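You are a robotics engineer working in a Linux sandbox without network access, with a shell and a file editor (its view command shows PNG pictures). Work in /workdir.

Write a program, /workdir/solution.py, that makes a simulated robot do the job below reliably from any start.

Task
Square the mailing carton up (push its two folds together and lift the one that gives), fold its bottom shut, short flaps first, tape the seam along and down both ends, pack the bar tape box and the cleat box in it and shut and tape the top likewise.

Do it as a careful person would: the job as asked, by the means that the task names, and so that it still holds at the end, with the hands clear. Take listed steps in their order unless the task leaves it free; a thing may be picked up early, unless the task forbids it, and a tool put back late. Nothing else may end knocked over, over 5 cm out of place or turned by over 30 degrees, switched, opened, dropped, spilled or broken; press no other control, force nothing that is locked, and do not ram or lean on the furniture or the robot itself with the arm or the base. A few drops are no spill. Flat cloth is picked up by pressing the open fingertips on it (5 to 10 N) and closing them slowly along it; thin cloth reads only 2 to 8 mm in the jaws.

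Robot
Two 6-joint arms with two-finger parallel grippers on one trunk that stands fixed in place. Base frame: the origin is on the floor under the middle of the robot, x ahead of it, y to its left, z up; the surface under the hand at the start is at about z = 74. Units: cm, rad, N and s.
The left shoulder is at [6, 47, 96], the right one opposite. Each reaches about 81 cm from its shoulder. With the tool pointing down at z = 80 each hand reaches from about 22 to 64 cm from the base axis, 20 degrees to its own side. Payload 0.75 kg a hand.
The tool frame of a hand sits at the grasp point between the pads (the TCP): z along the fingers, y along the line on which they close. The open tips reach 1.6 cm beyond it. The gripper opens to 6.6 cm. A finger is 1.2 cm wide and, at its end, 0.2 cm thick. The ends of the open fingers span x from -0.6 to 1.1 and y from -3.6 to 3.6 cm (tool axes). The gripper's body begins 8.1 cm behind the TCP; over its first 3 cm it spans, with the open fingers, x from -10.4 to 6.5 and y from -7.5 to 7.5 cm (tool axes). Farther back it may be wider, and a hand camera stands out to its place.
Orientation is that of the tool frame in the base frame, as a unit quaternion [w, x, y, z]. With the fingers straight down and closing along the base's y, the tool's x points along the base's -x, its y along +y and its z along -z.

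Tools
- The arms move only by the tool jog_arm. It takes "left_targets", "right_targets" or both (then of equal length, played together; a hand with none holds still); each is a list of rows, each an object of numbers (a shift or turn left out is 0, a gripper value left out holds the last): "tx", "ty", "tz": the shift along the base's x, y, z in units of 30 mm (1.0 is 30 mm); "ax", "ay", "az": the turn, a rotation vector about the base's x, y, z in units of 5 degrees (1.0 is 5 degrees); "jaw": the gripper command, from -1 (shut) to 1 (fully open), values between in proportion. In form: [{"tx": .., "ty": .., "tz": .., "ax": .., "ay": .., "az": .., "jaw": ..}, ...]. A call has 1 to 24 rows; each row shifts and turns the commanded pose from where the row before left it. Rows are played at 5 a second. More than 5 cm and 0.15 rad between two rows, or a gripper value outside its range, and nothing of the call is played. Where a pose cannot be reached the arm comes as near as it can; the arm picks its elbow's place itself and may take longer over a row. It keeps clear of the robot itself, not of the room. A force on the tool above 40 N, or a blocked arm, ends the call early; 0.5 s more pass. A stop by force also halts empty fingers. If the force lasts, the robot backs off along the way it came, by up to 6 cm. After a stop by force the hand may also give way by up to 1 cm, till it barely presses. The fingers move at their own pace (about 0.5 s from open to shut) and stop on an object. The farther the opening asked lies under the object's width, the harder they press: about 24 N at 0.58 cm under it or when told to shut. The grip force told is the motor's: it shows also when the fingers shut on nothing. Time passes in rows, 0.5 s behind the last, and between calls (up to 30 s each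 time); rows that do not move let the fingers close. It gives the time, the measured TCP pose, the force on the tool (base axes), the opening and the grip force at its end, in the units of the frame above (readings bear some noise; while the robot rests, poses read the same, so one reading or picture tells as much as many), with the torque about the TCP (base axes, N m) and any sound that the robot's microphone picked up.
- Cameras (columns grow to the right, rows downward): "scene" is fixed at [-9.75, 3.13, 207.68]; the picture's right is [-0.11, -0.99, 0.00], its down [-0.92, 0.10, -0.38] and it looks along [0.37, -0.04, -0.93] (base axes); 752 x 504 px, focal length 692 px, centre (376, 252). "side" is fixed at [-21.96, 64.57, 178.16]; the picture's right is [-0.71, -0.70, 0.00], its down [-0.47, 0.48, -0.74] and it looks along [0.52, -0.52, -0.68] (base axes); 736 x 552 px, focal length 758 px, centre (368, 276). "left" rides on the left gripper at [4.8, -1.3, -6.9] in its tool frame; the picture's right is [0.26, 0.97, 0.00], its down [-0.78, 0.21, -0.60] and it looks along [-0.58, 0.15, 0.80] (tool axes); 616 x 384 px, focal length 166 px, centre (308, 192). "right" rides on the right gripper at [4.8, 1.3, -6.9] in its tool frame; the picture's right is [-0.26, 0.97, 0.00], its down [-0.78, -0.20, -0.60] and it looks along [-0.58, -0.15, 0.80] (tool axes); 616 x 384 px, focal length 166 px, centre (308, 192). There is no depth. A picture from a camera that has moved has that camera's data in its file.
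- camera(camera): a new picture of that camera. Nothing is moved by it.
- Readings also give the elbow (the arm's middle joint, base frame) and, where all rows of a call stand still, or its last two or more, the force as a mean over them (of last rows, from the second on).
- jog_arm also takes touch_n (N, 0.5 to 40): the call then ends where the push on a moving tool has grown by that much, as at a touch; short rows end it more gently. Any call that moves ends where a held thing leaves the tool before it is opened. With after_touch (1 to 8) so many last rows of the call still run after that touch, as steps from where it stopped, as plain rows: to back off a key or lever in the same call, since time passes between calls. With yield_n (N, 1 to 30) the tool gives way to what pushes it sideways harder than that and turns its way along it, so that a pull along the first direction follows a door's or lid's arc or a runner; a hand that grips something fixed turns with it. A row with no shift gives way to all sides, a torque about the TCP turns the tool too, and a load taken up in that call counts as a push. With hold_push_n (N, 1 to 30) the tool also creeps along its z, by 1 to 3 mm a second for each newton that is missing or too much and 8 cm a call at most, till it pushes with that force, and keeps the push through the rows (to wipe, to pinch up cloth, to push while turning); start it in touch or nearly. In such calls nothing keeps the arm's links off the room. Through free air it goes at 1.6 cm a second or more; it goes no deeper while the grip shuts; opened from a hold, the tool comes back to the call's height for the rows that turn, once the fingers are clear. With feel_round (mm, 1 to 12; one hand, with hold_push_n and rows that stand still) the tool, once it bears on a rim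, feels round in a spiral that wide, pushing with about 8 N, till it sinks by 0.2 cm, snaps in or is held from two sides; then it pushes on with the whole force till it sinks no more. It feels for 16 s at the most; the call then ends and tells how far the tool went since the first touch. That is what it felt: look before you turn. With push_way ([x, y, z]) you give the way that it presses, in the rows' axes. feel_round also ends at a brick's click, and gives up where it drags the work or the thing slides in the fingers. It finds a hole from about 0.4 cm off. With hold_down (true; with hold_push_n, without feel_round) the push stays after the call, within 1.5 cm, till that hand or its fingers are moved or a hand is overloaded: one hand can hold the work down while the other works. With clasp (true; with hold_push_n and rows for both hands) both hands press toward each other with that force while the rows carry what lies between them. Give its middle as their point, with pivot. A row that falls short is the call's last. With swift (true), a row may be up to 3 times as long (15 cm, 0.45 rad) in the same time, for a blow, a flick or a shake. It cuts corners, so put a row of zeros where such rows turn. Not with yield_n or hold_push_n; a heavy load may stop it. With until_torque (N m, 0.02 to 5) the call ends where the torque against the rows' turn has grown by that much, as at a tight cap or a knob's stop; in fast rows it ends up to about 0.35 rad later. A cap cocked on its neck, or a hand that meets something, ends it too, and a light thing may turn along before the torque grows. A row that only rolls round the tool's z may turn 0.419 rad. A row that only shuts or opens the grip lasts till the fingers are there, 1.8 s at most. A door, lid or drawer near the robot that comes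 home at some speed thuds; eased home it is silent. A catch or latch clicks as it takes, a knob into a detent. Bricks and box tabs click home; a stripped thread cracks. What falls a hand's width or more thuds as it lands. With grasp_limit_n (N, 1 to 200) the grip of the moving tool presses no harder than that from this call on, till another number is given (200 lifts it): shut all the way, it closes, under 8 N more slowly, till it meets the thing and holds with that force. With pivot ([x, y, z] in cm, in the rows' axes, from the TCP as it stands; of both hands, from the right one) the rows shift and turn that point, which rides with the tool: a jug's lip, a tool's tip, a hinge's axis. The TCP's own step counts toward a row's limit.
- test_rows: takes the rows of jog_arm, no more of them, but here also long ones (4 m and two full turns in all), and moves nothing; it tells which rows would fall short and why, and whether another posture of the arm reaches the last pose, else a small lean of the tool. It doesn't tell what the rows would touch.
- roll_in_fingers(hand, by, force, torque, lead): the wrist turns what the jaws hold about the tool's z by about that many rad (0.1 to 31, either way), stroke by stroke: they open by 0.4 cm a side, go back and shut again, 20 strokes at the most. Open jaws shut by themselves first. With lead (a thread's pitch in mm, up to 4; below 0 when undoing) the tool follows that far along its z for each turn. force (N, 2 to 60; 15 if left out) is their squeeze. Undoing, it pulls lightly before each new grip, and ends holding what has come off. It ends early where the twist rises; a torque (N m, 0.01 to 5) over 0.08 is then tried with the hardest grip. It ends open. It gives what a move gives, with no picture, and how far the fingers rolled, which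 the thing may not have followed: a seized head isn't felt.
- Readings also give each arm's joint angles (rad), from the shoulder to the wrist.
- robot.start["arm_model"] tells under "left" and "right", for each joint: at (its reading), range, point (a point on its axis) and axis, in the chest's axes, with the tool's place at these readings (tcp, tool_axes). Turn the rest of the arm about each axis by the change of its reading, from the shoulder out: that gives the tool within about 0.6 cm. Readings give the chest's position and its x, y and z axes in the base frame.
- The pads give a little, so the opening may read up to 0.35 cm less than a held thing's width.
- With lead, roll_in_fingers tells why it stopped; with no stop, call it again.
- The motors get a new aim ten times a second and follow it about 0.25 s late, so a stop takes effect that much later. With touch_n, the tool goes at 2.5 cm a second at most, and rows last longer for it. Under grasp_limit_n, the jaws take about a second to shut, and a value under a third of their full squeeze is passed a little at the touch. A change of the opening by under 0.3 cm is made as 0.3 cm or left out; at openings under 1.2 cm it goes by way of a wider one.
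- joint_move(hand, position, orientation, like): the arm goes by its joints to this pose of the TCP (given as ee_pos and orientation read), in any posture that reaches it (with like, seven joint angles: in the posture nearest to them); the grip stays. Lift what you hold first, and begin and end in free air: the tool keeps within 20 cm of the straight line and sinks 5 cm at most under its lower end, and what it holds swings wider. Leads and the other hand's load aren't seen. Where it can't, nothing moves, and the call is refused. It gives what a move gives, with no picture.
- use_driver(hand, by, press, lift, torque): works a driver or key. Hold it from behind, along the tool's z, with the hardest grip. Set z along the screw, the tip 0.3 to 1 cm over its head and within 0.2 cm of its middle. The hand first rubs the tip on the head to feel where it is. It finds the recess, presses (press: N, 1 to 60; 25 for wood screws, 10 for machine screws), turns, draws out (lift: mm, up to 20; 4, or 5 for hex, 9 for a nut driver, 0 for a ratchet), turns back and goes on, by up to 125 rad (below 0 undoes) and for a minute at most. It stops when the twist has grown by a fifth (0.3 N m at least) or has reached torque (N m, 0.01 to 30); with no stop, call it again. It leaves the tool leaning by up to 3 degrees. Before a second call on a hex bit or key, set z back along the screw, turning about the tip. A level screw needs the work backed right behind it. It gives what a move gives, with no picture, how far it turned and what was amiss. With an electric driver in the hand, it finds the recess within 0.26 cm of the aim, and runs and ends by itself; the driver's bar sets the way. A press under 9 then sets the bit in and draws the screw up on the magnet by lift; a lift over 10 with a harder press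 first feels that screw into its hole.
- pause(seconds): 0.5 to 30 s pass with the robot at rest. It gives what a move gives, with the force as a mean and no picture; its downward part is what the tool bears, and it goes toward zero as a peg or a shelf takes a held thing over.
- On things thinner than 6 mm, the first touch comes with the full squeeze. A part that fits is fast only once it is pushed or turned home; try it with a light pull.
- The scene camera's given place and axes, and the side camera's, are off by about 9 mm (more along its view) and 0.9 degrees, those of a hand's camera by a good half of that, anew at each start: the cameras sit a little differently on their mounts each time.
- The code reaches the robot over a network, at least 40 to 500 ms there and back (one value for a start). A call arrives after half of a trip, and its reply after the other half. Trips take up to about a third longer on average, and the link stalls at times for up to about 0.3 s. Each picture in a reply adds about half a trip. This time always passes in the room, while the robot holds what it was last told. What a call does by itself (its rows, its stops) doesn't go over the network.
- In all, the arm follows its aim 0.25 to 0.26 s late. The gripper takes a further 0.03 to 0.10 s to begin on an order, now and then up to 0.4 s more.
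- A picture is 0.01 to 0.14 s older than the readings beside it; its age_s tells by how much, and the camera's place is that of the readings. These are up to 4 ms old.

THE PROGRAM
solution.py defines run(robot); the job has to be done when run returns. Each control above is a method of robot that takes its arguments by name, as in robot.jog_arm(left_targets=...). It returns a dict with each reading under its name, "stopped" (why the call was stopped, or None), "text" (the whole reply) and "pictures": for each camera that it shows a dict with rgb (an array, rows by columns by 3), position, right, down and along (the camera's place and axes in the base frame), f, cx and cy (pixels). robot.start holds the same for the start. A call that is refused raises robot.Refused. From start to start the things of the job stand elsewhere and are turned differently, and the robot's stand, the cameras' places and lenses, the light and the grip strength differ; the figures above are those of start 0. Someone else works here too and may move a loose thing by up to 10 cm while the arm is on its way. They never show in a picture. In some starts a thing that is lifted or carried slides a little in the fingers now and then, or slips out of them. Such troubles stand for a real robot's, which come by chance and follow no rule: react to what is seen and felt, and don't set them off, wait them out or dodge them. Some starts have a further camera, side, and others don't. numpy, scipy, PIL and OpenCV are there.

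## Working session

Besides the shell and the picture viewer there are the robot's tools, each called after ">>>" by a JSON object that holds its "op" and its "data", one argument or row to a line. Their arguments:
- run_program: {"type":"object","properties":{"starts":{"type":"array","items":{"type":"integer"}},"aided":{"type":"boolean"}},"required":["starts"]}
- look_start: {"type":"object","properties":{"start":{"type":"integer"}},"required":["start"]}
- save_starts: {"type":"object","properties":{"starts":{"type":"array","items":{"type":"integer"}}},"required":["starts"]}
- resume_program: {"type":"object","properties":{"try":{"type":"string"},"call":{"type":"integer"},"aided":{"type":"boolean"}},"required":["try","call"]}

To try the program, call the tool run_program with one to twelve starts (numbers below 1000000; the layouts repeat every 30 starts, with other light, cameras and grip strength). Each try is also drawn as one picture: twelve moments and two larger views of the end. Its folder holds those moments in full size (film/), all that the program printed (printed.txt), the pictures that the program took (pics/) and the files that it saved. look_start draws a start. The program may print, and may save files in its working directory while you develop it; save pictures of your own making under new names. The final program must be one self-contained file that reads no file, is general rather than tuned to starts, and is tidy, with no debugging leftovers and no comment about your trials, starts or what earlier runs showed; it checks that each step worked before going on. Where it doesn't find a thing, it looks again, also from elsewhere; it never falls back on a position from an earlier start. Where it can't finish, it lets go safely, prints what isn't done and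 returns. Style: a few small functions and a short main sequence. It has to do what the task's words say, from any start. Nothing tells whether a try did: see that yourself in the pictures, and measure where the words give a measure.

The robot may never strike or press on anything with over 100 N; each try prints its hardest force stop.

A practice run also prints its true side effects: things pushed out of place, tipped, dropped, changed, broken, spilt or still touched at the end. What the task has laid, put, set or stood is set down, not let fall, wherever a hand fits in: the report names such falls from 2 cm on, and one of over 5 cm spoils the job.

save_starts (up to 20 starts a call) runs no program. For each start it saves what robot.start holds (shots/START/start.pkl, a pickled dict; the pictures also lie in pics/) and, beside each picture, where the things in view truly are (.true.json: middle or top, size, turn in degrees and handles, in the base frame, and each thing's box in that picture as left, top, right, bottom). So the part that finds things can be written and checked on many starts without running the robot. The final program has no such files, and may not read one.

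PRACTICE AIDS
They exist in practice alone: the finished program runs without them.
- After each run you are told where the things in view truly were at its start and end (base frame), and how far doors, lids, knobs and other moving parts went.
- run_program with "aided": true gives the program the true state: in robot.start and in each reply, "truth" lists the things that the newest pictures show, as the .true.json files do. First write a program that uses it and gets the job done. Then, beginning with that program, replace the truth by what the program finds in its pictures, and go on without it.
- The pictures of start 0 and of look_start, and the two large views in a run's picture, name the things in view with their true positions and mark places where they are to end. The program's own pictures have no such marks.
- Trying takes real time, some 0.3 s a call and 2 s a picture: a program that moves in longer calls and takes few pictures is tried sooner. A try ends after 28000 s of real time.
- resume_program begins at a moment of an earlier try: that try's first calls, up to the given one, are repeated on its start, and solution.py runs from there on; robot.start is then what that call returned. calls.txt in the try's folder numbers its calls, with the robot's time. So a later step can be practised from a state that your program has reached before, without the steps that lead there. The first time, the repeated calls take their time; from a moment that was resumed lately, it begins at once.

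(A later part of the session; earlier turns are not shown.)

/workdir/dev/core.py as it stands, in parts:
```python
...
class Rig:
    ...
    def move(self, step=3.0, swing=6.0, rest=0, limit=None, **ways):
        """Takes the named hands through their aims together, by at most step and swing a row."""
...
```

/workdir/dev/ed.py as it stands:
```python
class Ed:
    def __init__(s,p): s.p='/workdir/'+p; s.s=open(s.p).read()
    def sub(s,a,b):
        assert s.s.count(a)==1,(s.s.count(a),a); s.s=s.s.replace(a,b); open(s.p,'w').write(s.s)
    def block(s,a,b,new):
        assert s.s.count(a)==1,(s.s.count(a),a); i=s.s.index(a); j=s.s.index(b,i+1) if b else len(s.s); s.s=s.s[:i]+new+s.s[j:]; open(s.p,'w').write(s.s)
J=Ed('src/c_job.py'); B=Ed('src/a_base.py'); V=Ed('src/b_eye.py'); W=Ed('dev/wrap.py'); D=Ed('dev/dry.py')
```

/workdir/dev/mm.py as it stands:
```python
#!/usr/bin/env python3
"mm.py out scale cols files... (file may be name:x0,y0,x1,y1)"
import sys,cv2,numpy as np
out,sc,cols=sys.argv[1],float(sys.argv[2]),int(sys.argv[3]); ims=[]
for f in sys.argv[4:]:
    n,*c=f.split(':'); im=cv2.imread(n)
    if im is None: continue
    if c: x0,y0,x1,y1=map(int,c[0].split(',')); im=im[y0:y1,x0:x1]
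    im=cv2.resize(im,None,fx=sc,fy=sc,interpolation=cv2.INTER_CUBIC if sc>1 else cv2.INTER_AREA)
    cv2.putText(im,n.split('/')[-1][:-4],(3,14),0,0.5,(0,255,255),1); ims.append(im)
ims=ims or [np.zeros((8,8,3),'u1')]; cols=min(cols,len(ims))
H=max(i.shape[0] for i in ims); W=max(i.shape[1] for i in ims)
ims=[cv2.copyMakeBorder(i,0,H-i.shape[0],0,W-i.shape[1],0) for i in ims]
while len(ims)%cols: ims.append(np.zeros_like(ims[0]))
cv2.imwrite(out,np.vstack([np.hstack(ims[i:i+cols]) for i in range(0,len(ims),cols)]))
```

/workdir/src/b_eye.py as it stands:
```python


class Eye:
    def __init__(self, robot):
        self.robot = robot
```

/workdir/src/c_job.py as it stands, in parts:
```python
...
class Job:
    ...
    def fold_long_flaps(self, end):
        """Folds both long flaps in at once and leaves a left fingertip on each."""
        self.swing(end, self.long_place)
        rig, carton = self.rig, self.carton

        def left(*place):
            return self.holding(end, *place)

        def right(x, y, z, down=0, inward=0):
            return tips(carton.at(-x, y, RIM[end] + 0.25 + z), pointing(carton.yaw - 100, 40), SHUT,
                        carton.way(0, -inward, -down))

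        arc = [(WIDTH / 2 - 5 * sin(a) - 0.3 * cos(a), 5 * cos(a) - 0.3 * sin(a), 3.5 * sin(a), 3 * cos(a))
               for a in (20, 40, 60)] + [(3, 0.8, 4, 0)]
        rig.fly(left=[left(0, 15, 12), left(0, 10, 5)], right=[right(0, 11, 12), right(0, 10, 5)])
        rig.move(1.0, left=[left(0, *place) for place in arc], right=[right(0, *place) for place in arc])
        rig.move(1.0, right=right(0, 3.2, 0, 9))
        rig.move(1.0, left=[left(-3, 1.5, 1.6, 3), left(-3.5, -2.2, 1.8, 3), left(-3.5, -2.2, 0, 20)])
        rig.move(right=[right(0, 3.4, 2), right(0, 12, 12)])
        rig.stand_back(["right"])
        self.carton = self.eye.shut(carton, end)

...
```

>>> {"op": "resume_program", "data": {
  "try": "093_start9",
  "call": 124,
  "aided": true
}}

```text
start 9: the program ran to its end; ended at 395 s after 104 calls; force stops 0; side effects: mail carton back bottom is still touched; mail gun is still touched; picture: runs/095_start9/film.png
truly, at the start (base frame, cm): mailing carton middle [43.7, -9.6, 74.2], turned -48.0 degrees; bar tape box middle [52.0, 12.0, 76.5], turned -90.0 degrees; mailing carton inside top [40.4, -12.6, 81.3], turned -48.0 degrees; cleat box middle [41.8, 11.4, 75.5], turned -82.0 degrees; mailing carton left bottom flap middle [35.6, -13.0, 74.8], turned to 0.0 degrees (shut 90.0, open 0.0); mailing carton front bottom flap middle [37.3, -15.5, 74.2], turned to 0.0 degrees (shut 90.0, open 0.0); mailing carton left wall middle [41.7, -7.4, 74.8], turned to 2.0 degrees (shut 90.0, open 0.0); mailing carton back bottom flap middle [46.7, -25.8, 75.1], turned to 0.0 degrees (shut 90.0, open 0.0); mailing carton back wall middle [53.1, -20.0, 75.1], turned to 178.0 degrees (shut 90.0, open 0.0); mailing carton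 left top flap middle [47.8, -1.9, 74.8], turned to 0.0 degrees (shut 90.0, open 0.0); mailing carton front top flap middle [50.1, -3.8, 74.2], turned to 0.0 degrees (shut 90.0, open 0.0); mailing carton back top flap middle [59.5, -14.2, 75.1], turned to 0.0 degrees (shut 90.0, open 0.0); red tape gun middle [46.1, -50.5, 76.9], turned 11.0 degrees
truly, at the end (base frame, cm): mailing carton middle [39.3, -22.6, 86.1], turned -8.0 degrees; bar tape box middle [52.0, 27.0, 76.5], turned -87.0 degrees; mailing carton inside top [40.3, -15.5, 90.6], turned -8.0 degrees; cleat box middle [35.3, 27.1, 75.5], turned -89.0 degrees; mailing carton back bottom flap middle [40.9, -11.9, 91.1], turned to 91.1 degrees (shut 90.0, open 0.0); mailing carton back wall middle [41.4, -8.4, 86.1], turned to 90.1 degrees (shut 90.0, open 0.0); mailing carton right bottom flap middle [47.0, -16.5, 90.1], turned to 101.6 degrees (shut 90.0, open 0.0); red tape gun middle [21.4, -13.8, 110.3], turned -8.0 degrees; mailing carton front bottom flap middle [39.8, -19.1, 91.1], turned to 91.1 degrees (shut 90.0, open 0.0); mailing carton left bottom flap middle [33.7, -14.5, 90.1], turned to 101.6 degrees (shut 90.0, open 0.0); mailing carton right wall middle [50.4, -17.0, 86.1], turned to 89.9 degrees (shut 90.0, open 0.0); mailing carton back top flap middle [41.4, -8.7, 77.5], turned to 4.7 degrees (shut 90.0, open 0.0); mailing carton left wall middle [30.3, -14.0, 86.1], turned to 89.9 degrees (shut 90.0, open 0.0); mailing carton right top flap middle [50.4, -17.1, 77.9], turned to 0.6 degrees (shut 90.0, open 0.0); mailing carton left top flap middle [30.2, -14.0, 77.9], turned to -1.0 degrees (shut 90.0, open 0.0); mailing carton front top flap middle [39.3, -22.6, 77.5], turned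 to 0.6 degrees (shut 90.0, open 0.0)
truly, parts that move: mailing carton left bottom flap turns from 90 (shut) to 0 (open) degrees: 0 at the start, 0 to 102.1 on the way, 101.6 at the end; mailing carton front bottom flap turns from 90 (shut) to 0 (open) degrees: 0 at the start, -1.9 to 91.2 on the way, 91.1 at the end; mailing carton left wall turns from 90 (shut) to 0 (open) degrees: 2 at the start, 2 to 89.9 on the way, 89.9 at the end; mailing carton back bottom flap turns from 90 (shut) to 0 (open) degrees: 0 at the start, -1.4 to 91.2 on the way, 91.1 at the end; mailing carton back wall turns from 90 (shut) to 0 (open) degrees: 178 at the start, 90.1 to 178 on the way, 90.1 at the end; mailing carton left top flap turns from 90 (shut) to 0 (open) degrees: 0 at the start, -1 to 0 on the way, -1 at the end; mailing carton front top flap turns from 90 (shut) to 0 (open) degrees: 0 at the start, 0 to 10 on the way, 0.6 at the end; mailing carton back top flap turns from 90 (shut) to 0 (open) degrees: 0 at the start, -4.3 to 5.3 on the way, 4.7 at the end
```

```bash
cd /workdir && dev/w | sed 's/wall [0-9.]* z:[-0-9.,]*//'
```

```text
--- /workdir/runs/095_start9
 | == long1 124 t 244.3 real 0 |  see 139 standing (40.0, -15.0, 175.0) box [39.0, -22.1, 86.1] yaw -5 tilt 90  b:91,89,-1,-1 t:-1,1,1,1
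#141:599 L [43.9 -6.4 96.4] d[1.1 1 -0.6] F[-6 16 -1] R [39.3 -21.2 97 ] d[0 -0.3 -0.2] F[-6 -9 1] w0.0 |  box [39.3, -22.4, 86.1] yaw -7 tilt 90  b:91,89,23,13 t:-1,1,1,1
#143:599 L [44 -7.9 96.1] d[1.3 0.9 0.1] F[-5 14 5] R [39.6 -20 96.1] d[0.2 -0.5 -0.2] F[-6 -9 2] w0.0 |  box [39.2, -22.9, 86.1] yaw -9 tilt 90  b:91,89,43,25 t:-1,1,3,-0
#145:599 L [43.8 -9.3 95.3] d[1.1 0.6 0.7] F[-4 12 7] R [39.7 -19 94.7] d[0.2 -0.5 -0.1] F[-2 -8 5] w0.0 |  box [39.2, -23.1, 86.1] yaw -9 tilt 90  b:91,89,62,49 t:-1,1,4,-2
#147:599 L [43.7 -9.4 94.6] d[1 0.1 1.4] F[4 -5 12] R [39.6 -18.9 93.8] d[0.1 0.1 0.4] F[4 2 10] w0.0 |  box [39.2, -23.1, 86.1] yaw -9 tilt 90  b:91,89,74,59 t:-1,1,4,-2
#149:600 R [39.4 -19.1 92.5] d[-0 0.1 -0.2] F[3 4 11] w0.0 |  box [39.2, -23.4, 86.1] yaw -9 tilt 90  b:91,90,90,59 t:-1,1,6,-4
#151:601 L [42.7 -8.8 94.6] d[3.2 1.8 0.6] F[11 -4 5] |  box [39.1, -23.5, 86.1] yaw -9 tilt 90  b:91,91,90,52 t:-1,1,7,-3
#153:601 L [40.6 -13.1 94 ] d[1.9 1.2 -0.2] F[-3 11 4] |  box [39.1, -23.8, 86.1] yaw -8 tilt 90  b:91,91,90,83 t:-1,1,10,-4
#155:601 L [38.8 -14.6 93.1] d[0.1 -0.3 0.7] F[-4 7 28] |  box [39.1, -23.7, 86.1] yaw -8 tilt 90  b:94,94,91,91 t:-1,1,9,-4
#157:602 R [39.3 -19.4 94.5] d[-0.2 0 -0.1] F[-1 1 -6] w0.0 |  box [39.2, -23.1, 86.1] yaw -8 tilt 90  b:95,95,91,91 t:-1,1,5,1
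#159:602 R [38.7 -28 104.6] d[0 -0 -0] F[-1 0 -4] w0.0 |  box [39.2, -23.1, 86.1] yaw -9 tilt 90  b:95,95,91,91 t:-1,1,5,1 |  see 162 shut (40.2, -16.0, 171.0) box [39.2, -23.1, 86.1] yaw -9 tilt 90 wall 89.9 z:12.1,12.1,12.1 b:95,95,91,91 t:-1,1,5,1 | == gun1 162 t 294.8 real 93 |  see 165 gun (46.1, -50.5, 11.0)  |  see 167 gun (46.1, -50.5, 11.0)  | == tape1 172 t 318.7 real 137 |  held: roller [9.56 3.85 18.48] beta 27 play 0 |  held: roller [7.19 3.33 18.96] beta 21 play 1
#180:672 R [51.9 -19.1 114.2] d[0.2 -0.1 -0.1] F[-14 -8 -13] w2.16 |  roller [13.8 -0.3 2.2] u 166 lean 2 beta 21 play 2 (40.2, -16.0, 171.0)
#182:646 R [54.1 -19.7 106.9] d[-0 -0.3 0 ] F[2 1 0] w2.16 |  roller [13.5 -0.2 -5.1] u 173 lean 3 beta 21 play 2 (40.2, -16.0, 171.0)
#184:649 R [52.4 -19.3 106.3] d[0.2 -0.2 -0.6] F[15 7 0] w2.16 |  roller [11.7 -0.2 -5.7] u 173 lean 3 beta 21 play 2 (40.2, -16.0, 171.0)
#186:649 R [52 -19.6 106.5] d[0.5 -0.6 -0.5] F[16 7 -0] w2.16 |  roller [11.5 -0.6 -5.6] u 173 lean 2 beta 21 play 2 (40.2, -16.0, 171.0)
#188:649 R [51.7 -19.7 106.6] d[0.9 -0.8 -0.3] F[14 4 -2] w2.16 |  roller [11.6 -0.8 -5.4] u 172 lean 3 beta 21 play 1 (40.2, -16.0, 171.0)
#190:674 R [52 -19.3 107 ] d[0.2 -0.2 0.2] F[-8 -7 -10] w2.2 |  roller [11.5 -0.3 -5.1] u 172 lean 3 beta 21 play -1 (40.3, -15.8, 171.0)
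#192:675 R [52.1 -19.1 111 ] d[0.2 -0.1 0.2] F[-10 -8 -13] w2.2 |  roller [11.5 -0 -1 ] u 172 lean 4 beta 21 play -1 (40.3, -15.8, 171.0)
#194:676 R [47.3 -18.3 113.9] d[0.4 -0.1 -0.3] F[12 7 3] w2.16 |  roller [9.2 -0.7 1.7] u 165 lean 2 beta 21 play 1 (40.3, -15.8, 171.0)
#196:658 R [46.3 -17.8 113.2] d[0.3 -0.5 0.3] F[5 2 13] w2.16 |  roller [9.1 -0.7 1.1] u 163 lean 1 beta 22 play 1 (40.3, -15.5, 171.0)
#198:658 R [43.9 -17.4 113.2] d[0.6 -0.6 0 ] F[8 4 10] w2.16 |  roller [6.6 -0.7 1.1] u 163 lean 1 beta 22 play 2 (40.3, -15.5, 171.0)
#200:678 L [42.7 -8.5 92.9] d[0.3 -0.1 0.5] F[-5 8 26] |  box [39.3, -22.6, 86.1] yaw -9 tilt 90  b:102,102,91,91 t:-1,1,0,5 |  see 202 shut (40.3, -15.5, 171.0) box [39.3, -22.6, 86.1] yaw -9 tilt 90 wall 89.9 z:12.1,12.1,12.1 b:102,102,91,91 t:-1,1,0,5
#203:658 R [39.7 -16.2 113.3] d[0.4 -0.5 0.4] F[6 4 11] w2.16 |  roller [2.5 -0.2 1.1] u 162 lean 1 beta 22 play 1 (40.3, -15.5, 171.0)
#205:658 R [35.9 -15.4 113.3] d[0.5 -0.4 0.1] F[6 5 9] w2.16 |  roller [-1.7 0 1.1] u 163 lean 1 beta 22 play 2 (40.3, -15.5, 171.0)
#207:658 R [31.7 -14.8 113.4] d[0.3 -0.4 0.1] F[5 4 8] w2.16 |  roller [-6.2 -0.2 1.1] u 163 lean 1 beta 22 play 2 (40.3, -15.5, 171.0)
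#209:658 R [23.5 -13.3 112.2] d[-0 -0.1 -1.2] F[5 7 0] w2.16 |  roller [-15.6 -1.2 -0.4] u 165 lean -2 beta 23 play 3 (40.3, -15.5, 171.0)
#211:682 R [10.7 -11.8 104.8] d[0.1 -0.2 0.7] F[-0 2 -2] w2.16 |  roller [-13.9 -2.8 -1.6] u 123 lean -3 beta 26 play 3 (40.3, -15.5, 171.0)
#213:646 R [10.7 -11.8 104.8] d[0.1 -0.2 0.7] F[1 0 -1] w2.16 |  roller [-13.8 -2.8 -1.5] u 122 lean -3 beta 26 play 3 (40.3, -15.5, 171.0)
#215:649 R [12.6 -12.2 104.9] d[0.1 -0.3 0.8] F[-5 7 -5] w2.16 |  roller [-12 -3 -1.6] u 123 lean -4 beta 27 play 3 (40.3, -15.5, 171.0)
#217:649 R [13.1 -12.3 104.8] d[-0.1 -0.2 0.7] F[-6 8 -4] w2.16 |  roller [-11.6 -3.1 -1.8] u 123 lean -4 beta 27 play 4 (40.3, -15.5, 171.0)
#219:649 R [13.4 -12.3 104.8] d[-0.4 -0.2 0.7] F[-7 7 -4] w2.16 |  roller [-11.7 -2.6 -2.2] u 125 lean -3 beta 26 play 5 (40.3, -15.5, 171.0)
#221:684 R [14.1 -12.5 104.9] d[0.2 -0.3 0.8] F[-7 8 -4] w2.23 |  roller [-11.7 -2.7 -2.9] u 128 lean -3 beta 26 play 8 (40.3, -15.5, 171.0)
#223:685 R [14.2 -12.5 101.5] d[0.3 -0.4 0.8] F[-6 1 2] w2.23 |  roller [-11.6 -2.8 -6.3] u 128 lean -4 beta 26 play 8 (40.3, -15.5, 172.0)
#225:686 R [22.6 -14.2 106 ] d[-0.1 -0.3 0.4] F[-3 -0 -8] w2.23 |  roller [-14.8 -1.1 -6.6] u 162 lean 0 beta 23 play 9 (40.3, -15.5, 172.0)
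#227:687 R [18.7 -13.3 116.8] d[0.2 -0.1 0.3] F[-2 -6 -11] w2.23 |  roller [-20.5 -0.8 3.9] u 166 lean -0 beta 23 play 8 (40.3, -15.5, 172.0) | end 228 real 317
```

```bash
cd /workdir && PYTHONPATH=dev python3 - <<'E'
from ed import *
J.sub('''               for a in (20, 40, 60)] + [(3, 0.8, 4, 0)]''','''               for a in (20, 40, 58)]''')
J.sub('rig.move(1.0, right=right(0, 3.2, 0, 9))','rig.move(1.0, right=[right(0, 3, 0.8, 4), right(0, 3.2, 0, 9)])')
J.sub('[left(-3, 1.5, 1.6, 3), left(-3.5, -2.2, 1.8, 3)','[left(-2.5, 1, 2.2, 2), left(-3.5, -2.2, 2, 2)')
E
dev/prep from=095_start9:back1 inspect=both
```

```text
resume 095_start9 call 228
```

>>> {"op": "resume_program", "data": {
  "try": "095_start9",
  "call": 228,
  "aided": true
}}

```text
start 9: the program ran to its end; ended at 793 s after 163 calls; force stops 0; side effects: none; picture: runs/096_start9/film.png
truly, at the start (base frame, cm): mailing carton middle [43.7, -9.6, 74.2], turned -48.0 degrees; bar tape box middle [52.0, 12.0, 76.5], turned -90.0 degrees; mailing carton inside top [40.4, -12.6, 81.3], turned -48.0 degrees; cleat box middle [41.8, 11.4, 75.5], turned -82.0 degrees; mailing carton left bottom flap middle [35.6, -13.0, 74.8], turned to 0.0 degrees (shut 90.0, open 0.0); mailing carton front bottom flap middle [37.3, -15.5, 74.2], turned to 0.0 degrees (shut 90.0, open 0.0); mailing carton left wall middle [41.7, -7.4, 74.8], turned to 2.0 degrees (shut 90.0, open 0.0); mailing carton back bottom flap middle [46.7, -25.8, 75.1], turned to 0.0 degrees (shut 90.0, open 0.0); mailing carton back wall middle [53.1, -20.0, 75.1], turned to 178.0 degrees (shut 90.0, open 0.0); mailing carton left top flap middle [47.8, -1.9, 74.8], turned to 0.0 degrees (shut 90.0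, open 0.0); mailing carton front top flap middle [50.1, -3.8, 74.2], turned to 0.0 degrees (shut 90.0, open 0.0); mailing carton back top flap middle [59.5, -14.2, 75.1], turned to 0.0 degrees (shut 90.0, open 0.0); red tape gun middle [46.1, -50.5, 76.9], turned 11.0 degrees
truly, at the end (base frame, cm): mailing carton middle [38.3, -23.6, 79.2], turned 175.0 degrees; bar tape box middle [37.9, -15.7, 77.0], turned 86.0 degrees; mailing carton inside top [38.9, -16.4, 74.8], turned 175.0 degrees; cleat box middle [43.0, -14.5, 76.2], turned 86.0 degrees; mailing carton front top flap middle [38.6, -20.0, 84.2], turned to 91.0 degrees (shut 90.0, open 0.0); mailing carton right top flap middle [32.2, -15.9, 83.3], turned to 100.5 degrees (shut 90.0, open 0.0); mailing carton left top flap middle [45.5, -17.0, 83.3], turned to 100.3 degrees (shut 90.0, open 0.0); mailing carton back top flap middle [39.2, -12.8, 84.2], turned to 91.1 degrees (shut 90.0, open 0.0); mailing carton right wall middle [28.7, -15.6, 79.2], turned to 89.9 degrees (shut 90.0, open 0.0); red tape gun middle [47.3, -50.9, 76.9], turned 7.0 degrees; mailing carton front bottom flap middle [38.6, -20.0, 74.2], turned to 90.0 degrees (shut 90.0, open 0.0); mailing carton right bottom flap middle [32.3, -15.9, 74.5], turned to 89.7 degrees (shut 90.0, open 0.0); mailing carton left wall middle [49.0, -17.2, 79.2], turned to 89.9 degrees (shut 90.0, open 0.0); mailing carton back wall middle [39.4, -9.3, 79.2], turned to 90.1 degrees (shut 90.0, open 0.0); mailing carton left bottom flap middle [45.5, -17.0, 74.5], turned to 89.7 degrees (shut 90.0, open 0.0); mailing carton back bottom flap middle [39.2, -12.8, 74.2], turned to 90.0 degrees (shut 90.0, open 0.0)
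truly, parts that move: mailing carton left bottom flap turns from 90 (shut) to 0 (open) degrees: 0 at the start, 0 to 102.1 on the way, 89.7 at the end; mailing carton front bottom flap turns from 90 (shut) to 0 (open) degrees: 0 at the start, -1.9 to 91.2 on the way, 90 at the end; mailing carton left wall turns from 90 (shut) to 0 (open) degrees: 2 at the start, 2 to 89.9 on the way, 89.9 at the end; mailing carton back bottom flap turns from 90 (shut) to 0 (open) degrees: 0 at the start, -1.4 to 91.2 on the way, 90 at the end; mailing carton back wall turns from 90 (shut) to 0 (open) degrees: 178 at the start, 90.1 to 178 on the way, 90.1 at the end; mailing carton left top flap turns from 90 (shut) to 0 (open) degrees: 0 at the start, -1 to 152.8 on the way, 100.3 at the end; mailing carton front top flap turns from 90 (shut) to 0 (open) degrees: 0 at the start, -7.4 to 91.2 on the way, 91 at the end; mailing carton back top flap turns from 90 (shut) to 0 (open) degrees: 0 at the start, -4.3 to 91.2 on the way, 91.1 at the end
```

```bash
cd /workdir && dev/sum; cd $(dev/last); ls *.png | tr '\n' ' '; python3 ../../dev/mm.py /workdir/m.png 1 3 i_*near.png i_*far.png $(ls *_shut.png | sed -n '1p;$p')
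```

```text
--- /workdir/runs/096_start9
== back1 228|236 gun (47.1,-51,7) |239 shut (40.3,-15.8,172) wall 89.9  z:12.1,12.1,12.1 b:101,101,91,91 t:-1,0,1,2
== over 248|257 standing (41.2,-8.1,190) wall 89.9  z:-,-,5.2 b:100,100,91,91 t:-1,0,1,1
== pack 257|266 standing (40.1,-0.5,88) wall 89.9  z:5.2,-,5.2 b:99,99,91,91 t:-1,0,1,1|283 standing (40.1,-0.8,87) wall 89.9  z:5.2,-,5.2 b:98,99,91,91 t:-1,0,1,-1|304 standing (40.2,-0.8,87) wall 89.9  z:5.2,-,5.2 b:90,91,90,90 t:-1,0,1,-1
== short2 304|312 standing (40.6,-0.8,88) wall 89.9  z:5.2,-,5.2 b:90,90,90,90 t:89,90,1,-1
== long2 312|321 standing (39,-15.5,175) wall 89.9  z:5.2,5.2,5.2 b:90,90,90,90 t:89,90,-1,-1|328 shut (38.8,-16.5,175) wall 89.9  z:5.2,5.2,5.2 b:90,90,90,90 t:98,98,91,91
== gun2 328|331 gun (47.1,-51,7) |333 gun (47.1,-51,7) 
== tape2 338|   held: roller [ 9.7   3.83 18.33] beta 27 play 0|   held: roller [ 7.31  3.24 18.85] beta 21 play 1|357 shut (38.8,-16.5,175) wall 89.9  z:5.2,5.2,5.2 b:90,90,90,90 t:102,102,91,91
== back2 371|379 gun (47.3,-50.9,7) |382 shut (38.8,-16.5,175) wall 89.9  z:5.2,5.2,5.2 b:90,90,90,90 t:100,100,91,91|end 391 real 625|
236_gun.png 239_shut.png 257_standing.png 266_standing.png 268_box.png 270_box.png 283_standing.png 285_box.png 287_box.png 304_standing.png 312_standing.png 321_standing.png 328_shut.png 331_gun.png 333_gun.png 339_held_gun_right.png 340_held_gun_scene.png 344_held_gun_right.png 345_held_gun_scene.png 357_shut.png 379_gun.png 382_shut.png film.png i_bottom_far.png i_bottom_near.png i_top_far.png i_top_near.png 
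```

View /workdir/m.png

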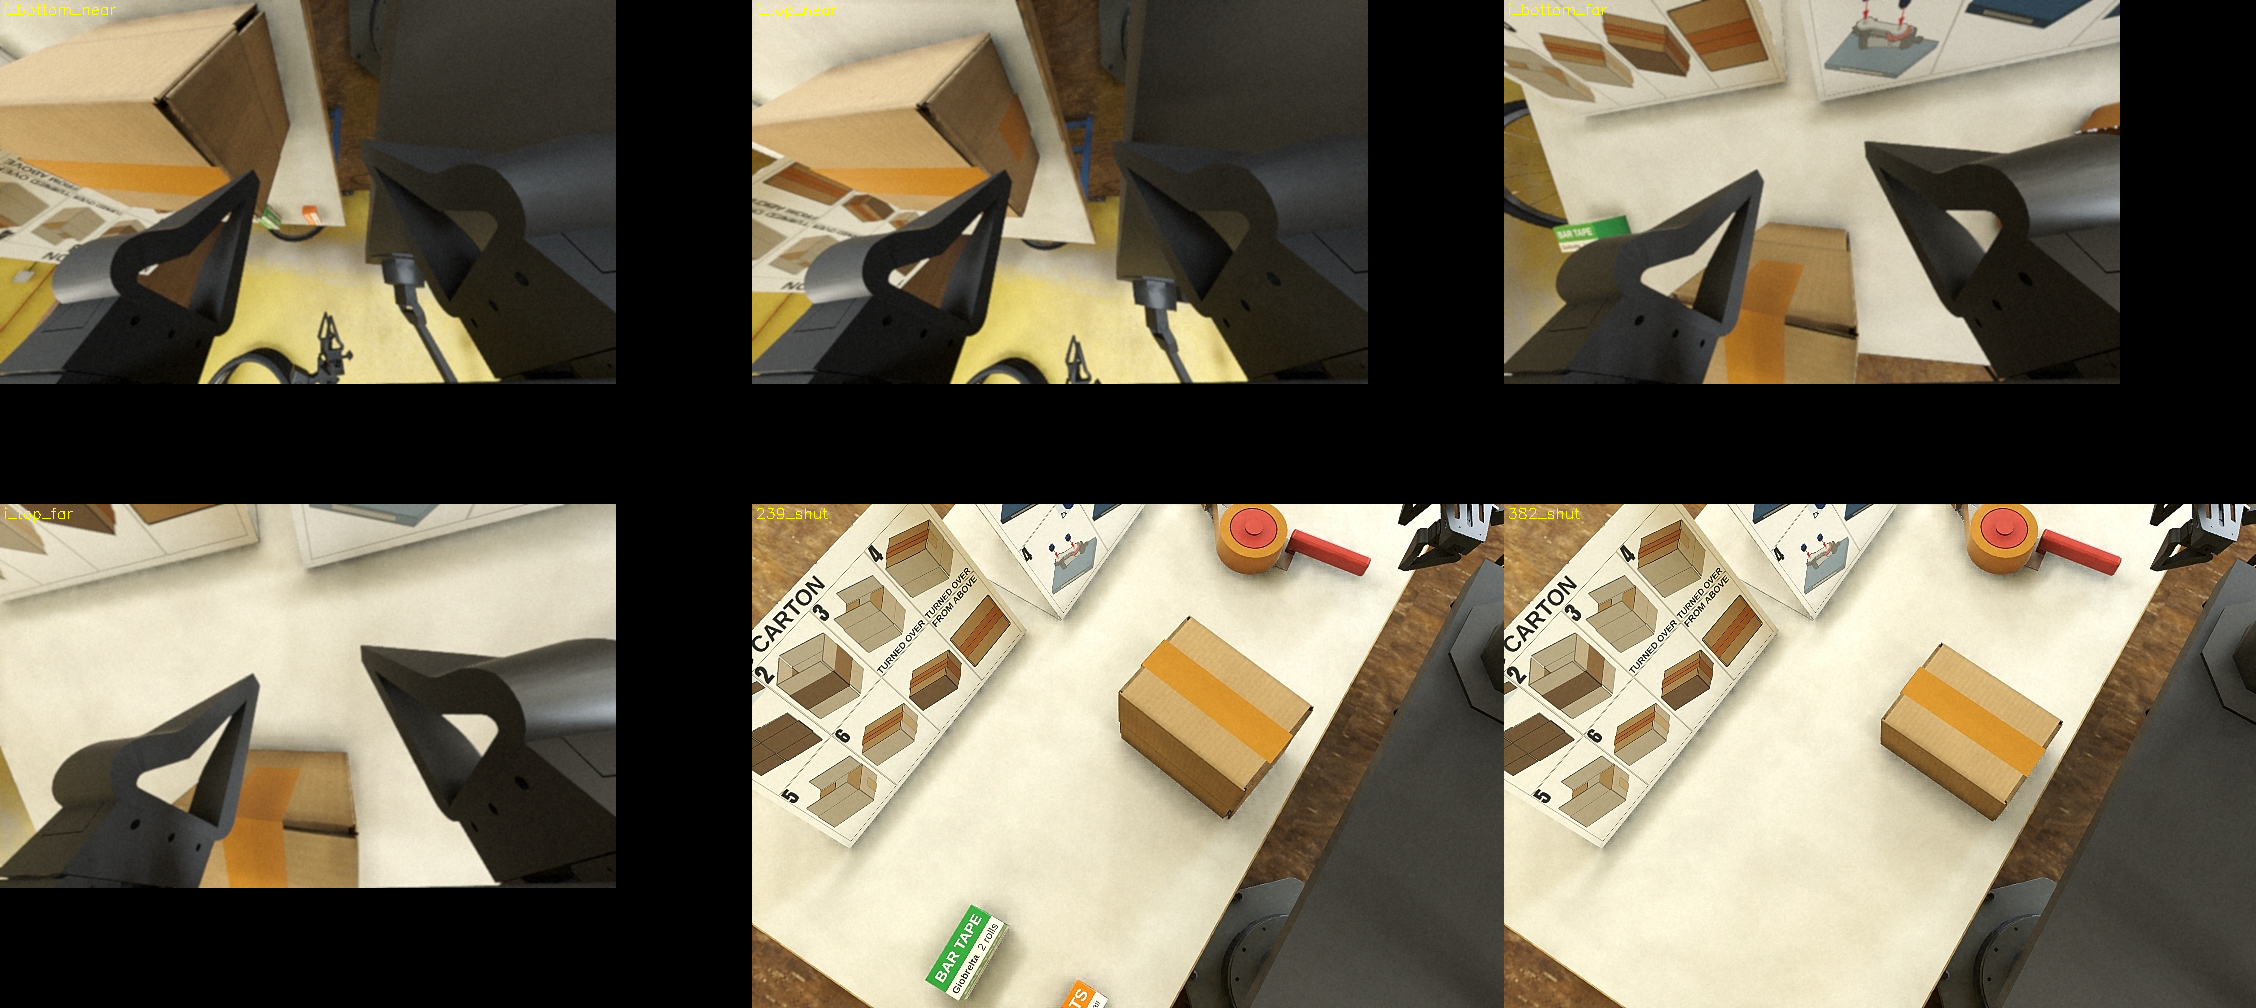

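```bash
cd /workdir; dev/prep from=095_start9:tape1 to=back1 watch=tape1 cam=right
```

```text
resume 095_start9 call 172
```

>>> {"op": "resume_program", "data": {
  "try": "095_start9",
  "call": 172,
  "aided": true
}}

```text
start 9: the program ran to its end; ended at 396 s after 58 calls; force stops 0; side effects: mail carton back bottom is still touched; mail gun is still touched; picture: runs/097_start9/film.png
truly, at the start (base frame, cm): mailing carton middle [43.7, -9.6, 74.2], turned -48.0 degrees; bar tape box middle [52.0, 12.0, 76.5], turned -90.0 degrees; mailing carton inside top [40.4, -12.6, 81.3], turned -48.0 degrees; cleat box middle [41.8, 11.4, 75.5], turned -82.0 degrees; mailing carton left bottom flap middle [35.6, -13.0, 74.8], turned to 0.0 degrees (shut 90.0, open 0.0); mailing carton front bottom flap middle [37.3, -15.5, 74.2], turned to 0.0 degrees (shut 90.0, open 0.0); mailing carton left wall middle [41.7, -7.4, 74.8], turned to 2.0 degrees (shut 90.0, open 0.0); mailing carton back bottom flap middle [46.7, -25.8, 75.1], turned to 0.0 degrees (shut 90.0, open 0.0); mailing carton back wall middle [53.1, -20.0, 75.1], turned to 178.0 degrees (shut 90.0, open 0.0); mailing carton left top flap middle [47.8, -1.9, 74.8], turned to 0.0 degrees (shut 90.0, open 0.0); mailing carton front top flap middle [50.1, -3.8, 74.2], turned to 0.0 degrees (shut 90.0, open 0.0); mailing carton back top flap middle [59.5, -14.2, 75.1], turned to 0.0 degrees (shut 90.0, open 0.0); red tape gun middle [46.1, -50.5, 76.9], turned 11.0 degrees
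truly, at the end (base frame, cm): mailing carton middle [39.3, -22.8, 86.1], turned -8.0 degrees; bar tape box middle [52.0, 27.0, 76.5], turned -87.0 degrees; mailing carton inside top [40.3, -15.7, 90.6], turned -8.0 degrees; cleat box middle [35.3, 27.1, 75.5], turned -89.0 degrees; mailing carton back bottom flap middle [40.9, -12.1, 91.1], turned to 91.1 degrees (shut 90.0, open 0.0); mailing carton back wall middle [41.4, -8.6, 86.1], turned to 90.1 degrees (shut 90.0, open 0.0); mailing carton right bottom flap middle [46.9, -16.7, 90.2], turned to 100.6 degrees (shut 90.0, open 0.0); red tape gun middle [21.2, -13.8, 110.2], turned -7.0 degrees; mailing carton front bottom flap middle [39.8, -19.3, 91.1], turned to 91.0 degrees (shut 90.0, open 0.0); mailing carton left bottom flap middle [33.7, -14.7, 90.2], turned to 100.6 degrees (shut 90.0, open 0.0); mailing carton right wall middle [50.4, -17.2, 86.1], turned to 89.9 degrees (shut 90.0, open 0.0); mailing carton back top flap middle [41.4, -8.8, 77.5], turned to 3.5 degrees (shut 90.0, open 0.0); mailing carton left wall middle [30.3, -14.2, 86.1], turned to 89.9 degrees (shut 90.0, open 0.0); mailing carton right top flap middle [50.4, -17.2, 77.9], turned to 0.6 degrees (shut 90.0, open 0.0); mailing carton left top flap middle [30.2, -14.2, 77.9], turned to -1.0 degrees (shut 90.0, open 0.0); mailing carton front top flap middle [39.3, -22.7, 77.5], turned to 1.7 degrees (shut 90.0, open 0.0)
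truly, parts that move: mailing carton left bottom flap turns from 90 (shut) to 0 (open) degrees: 0 at the start, 0 to 100.9 on the way, 100.6 at the end; mailing carton front bottom flap turns from 90 (shut) to 0 (open) degrees: 0 at the start, -1.9 to 91.1 on the way, 91 at the end; mailing carton left wall turns from 90 (shut) to 0 (open) degrees: 2 at the start, 2 to 89.9 on the way, 89.9 at the end; mailing carton back bottom flap turns from 90 (shut) to 0 (open) degrees: 0 at the start, -1.4 to 91.1 on the way, 91.1 at the end; mailing carton back wall turns from 90 (shut) to 0 (open) degrees: 178 at the start, 90.1 to 178 on the way, 90.1 at the end; mailing carton left top flap turns from 90 (shut) to 0 (open) degrees: 0 at the start, -1 to 0 on the way, -1 at the end; mailing carton front top flap turns from 90 (shut) to 0 (open) degrees: 0 at the start, 0 to 10 on the way, 1.7 at the end; mailing carton back top flap turns from 90 (shut) to 0 (open) degrees: 0 at the start, -4.3 to 5.1 on the way, 3.5 at the end
```

```bash
cd /workdir && dev/w | grep -o "^#[0-9]*\|roller.*play [-0-9]*" | paste - - | head -30; cd $(dev/last); ls *.png | tr '\n' ' '; python3 ../../dev/mm.py /workdir/m.png 1 3 *held_gun_right.png w181.png w197.png w206.png w210.png w212.png w218.png ../095_start9/w212.png
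```

```text
roller [9.56 3.85 18.48] beta 27 play 0 |  held: roller [7.13 3.51 18.95] beta 21 play 1	#180
roller [13.8 -0.3 2.2] u 166 lean 2 beta 21 play 2	#182
roller [13.7 -0.2 -5.2] u 172 lean 3 beta 21 play 1	#184
roller [11.7 -0.2 -5.7] u 173 lean 3 beta 21 play 2	#186
roller [11.6 -0.6 -5.6] u 172 lean 2 beta 21 play 2	#188
roller [11.8 -0.7 -5.5] u 171 lean 3 beta 21 play 1	#190
roller [11.7 -0.2 -5.1] u 172 lean 4 beta 21 play -2	#192
roller [11.5 -0.1 -1.1] u 172 lean 4 beta 21 play -1	#194
roller [9.4 -0.5 1.8] u 165 lean 2 beta 21 play 1	#196
roller [9.3 -0.6 1.2] u 162 lean 2 beta 22 play 1	#198
roller [6.6 -0.6 1.1] u 163 lean 1 beta 21 play 2	#200
#203	roller [2.3 -0.1 1.1] u 163 lean 1 beta 22 play 2
#205	roller [-1.7 -0.1 1.1] u 163 lean 1 beta 22 play 1
#207	roller [-6.4 -0.1 1.1] u 163 lean 1 beta 22 play 2
#209	roller [-15.7 -1.2 -0.4] u 165 lean -2 beta 23 play 3
#211	roller [-13.8 -2.8 -1.4] u 122 lean -4 beta 27 play 3
#213	roller [-13.8 -2.6 -1.4] u 122 lean -3 beta 26 play 3
#215	roller [-12 -2.8 -1.5] u 123 lean -4 beta 27 play 3
#217	roller [-11.6 -2.6 -1.8] u 123 lean -3 beta 26 play 4
#219	roller [-11.8 -2.6 -2.3] u 125 lean -4 beta 27 play 5
#221	roller [-11.7 -2.4 -2.9] u 127 lean -3 beta 27 play 7
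#223	roller [-11.8 -2 -3.3] u 129 lean -3 beta 26 play 9
#225	roller [-11.8 -2.3 -6.6] u 129 lean -4 beta 26 play 9
#227	roller [-14.9 -0.8 -6.6] u 162 lean 0 beta 24 play 9
#229	roller [-20.7 -0.6 3.9] u 166 lean 0 beta 23 play 9
173_held_gun_right.png 174_held_gun_scene.png 178_held_gun_right.png 179_held_gun_scene.png 202_shut.png film.png w181.png w183.png w185.png w187.png w189.png w191.png w193.png w195.png w197.png w199.png w201.png w204.png w206.png w208.png w210.png w212.png w214.png w216.png w218.png w220.png w222.png w224.png w226.png w228.png w230.png 
```

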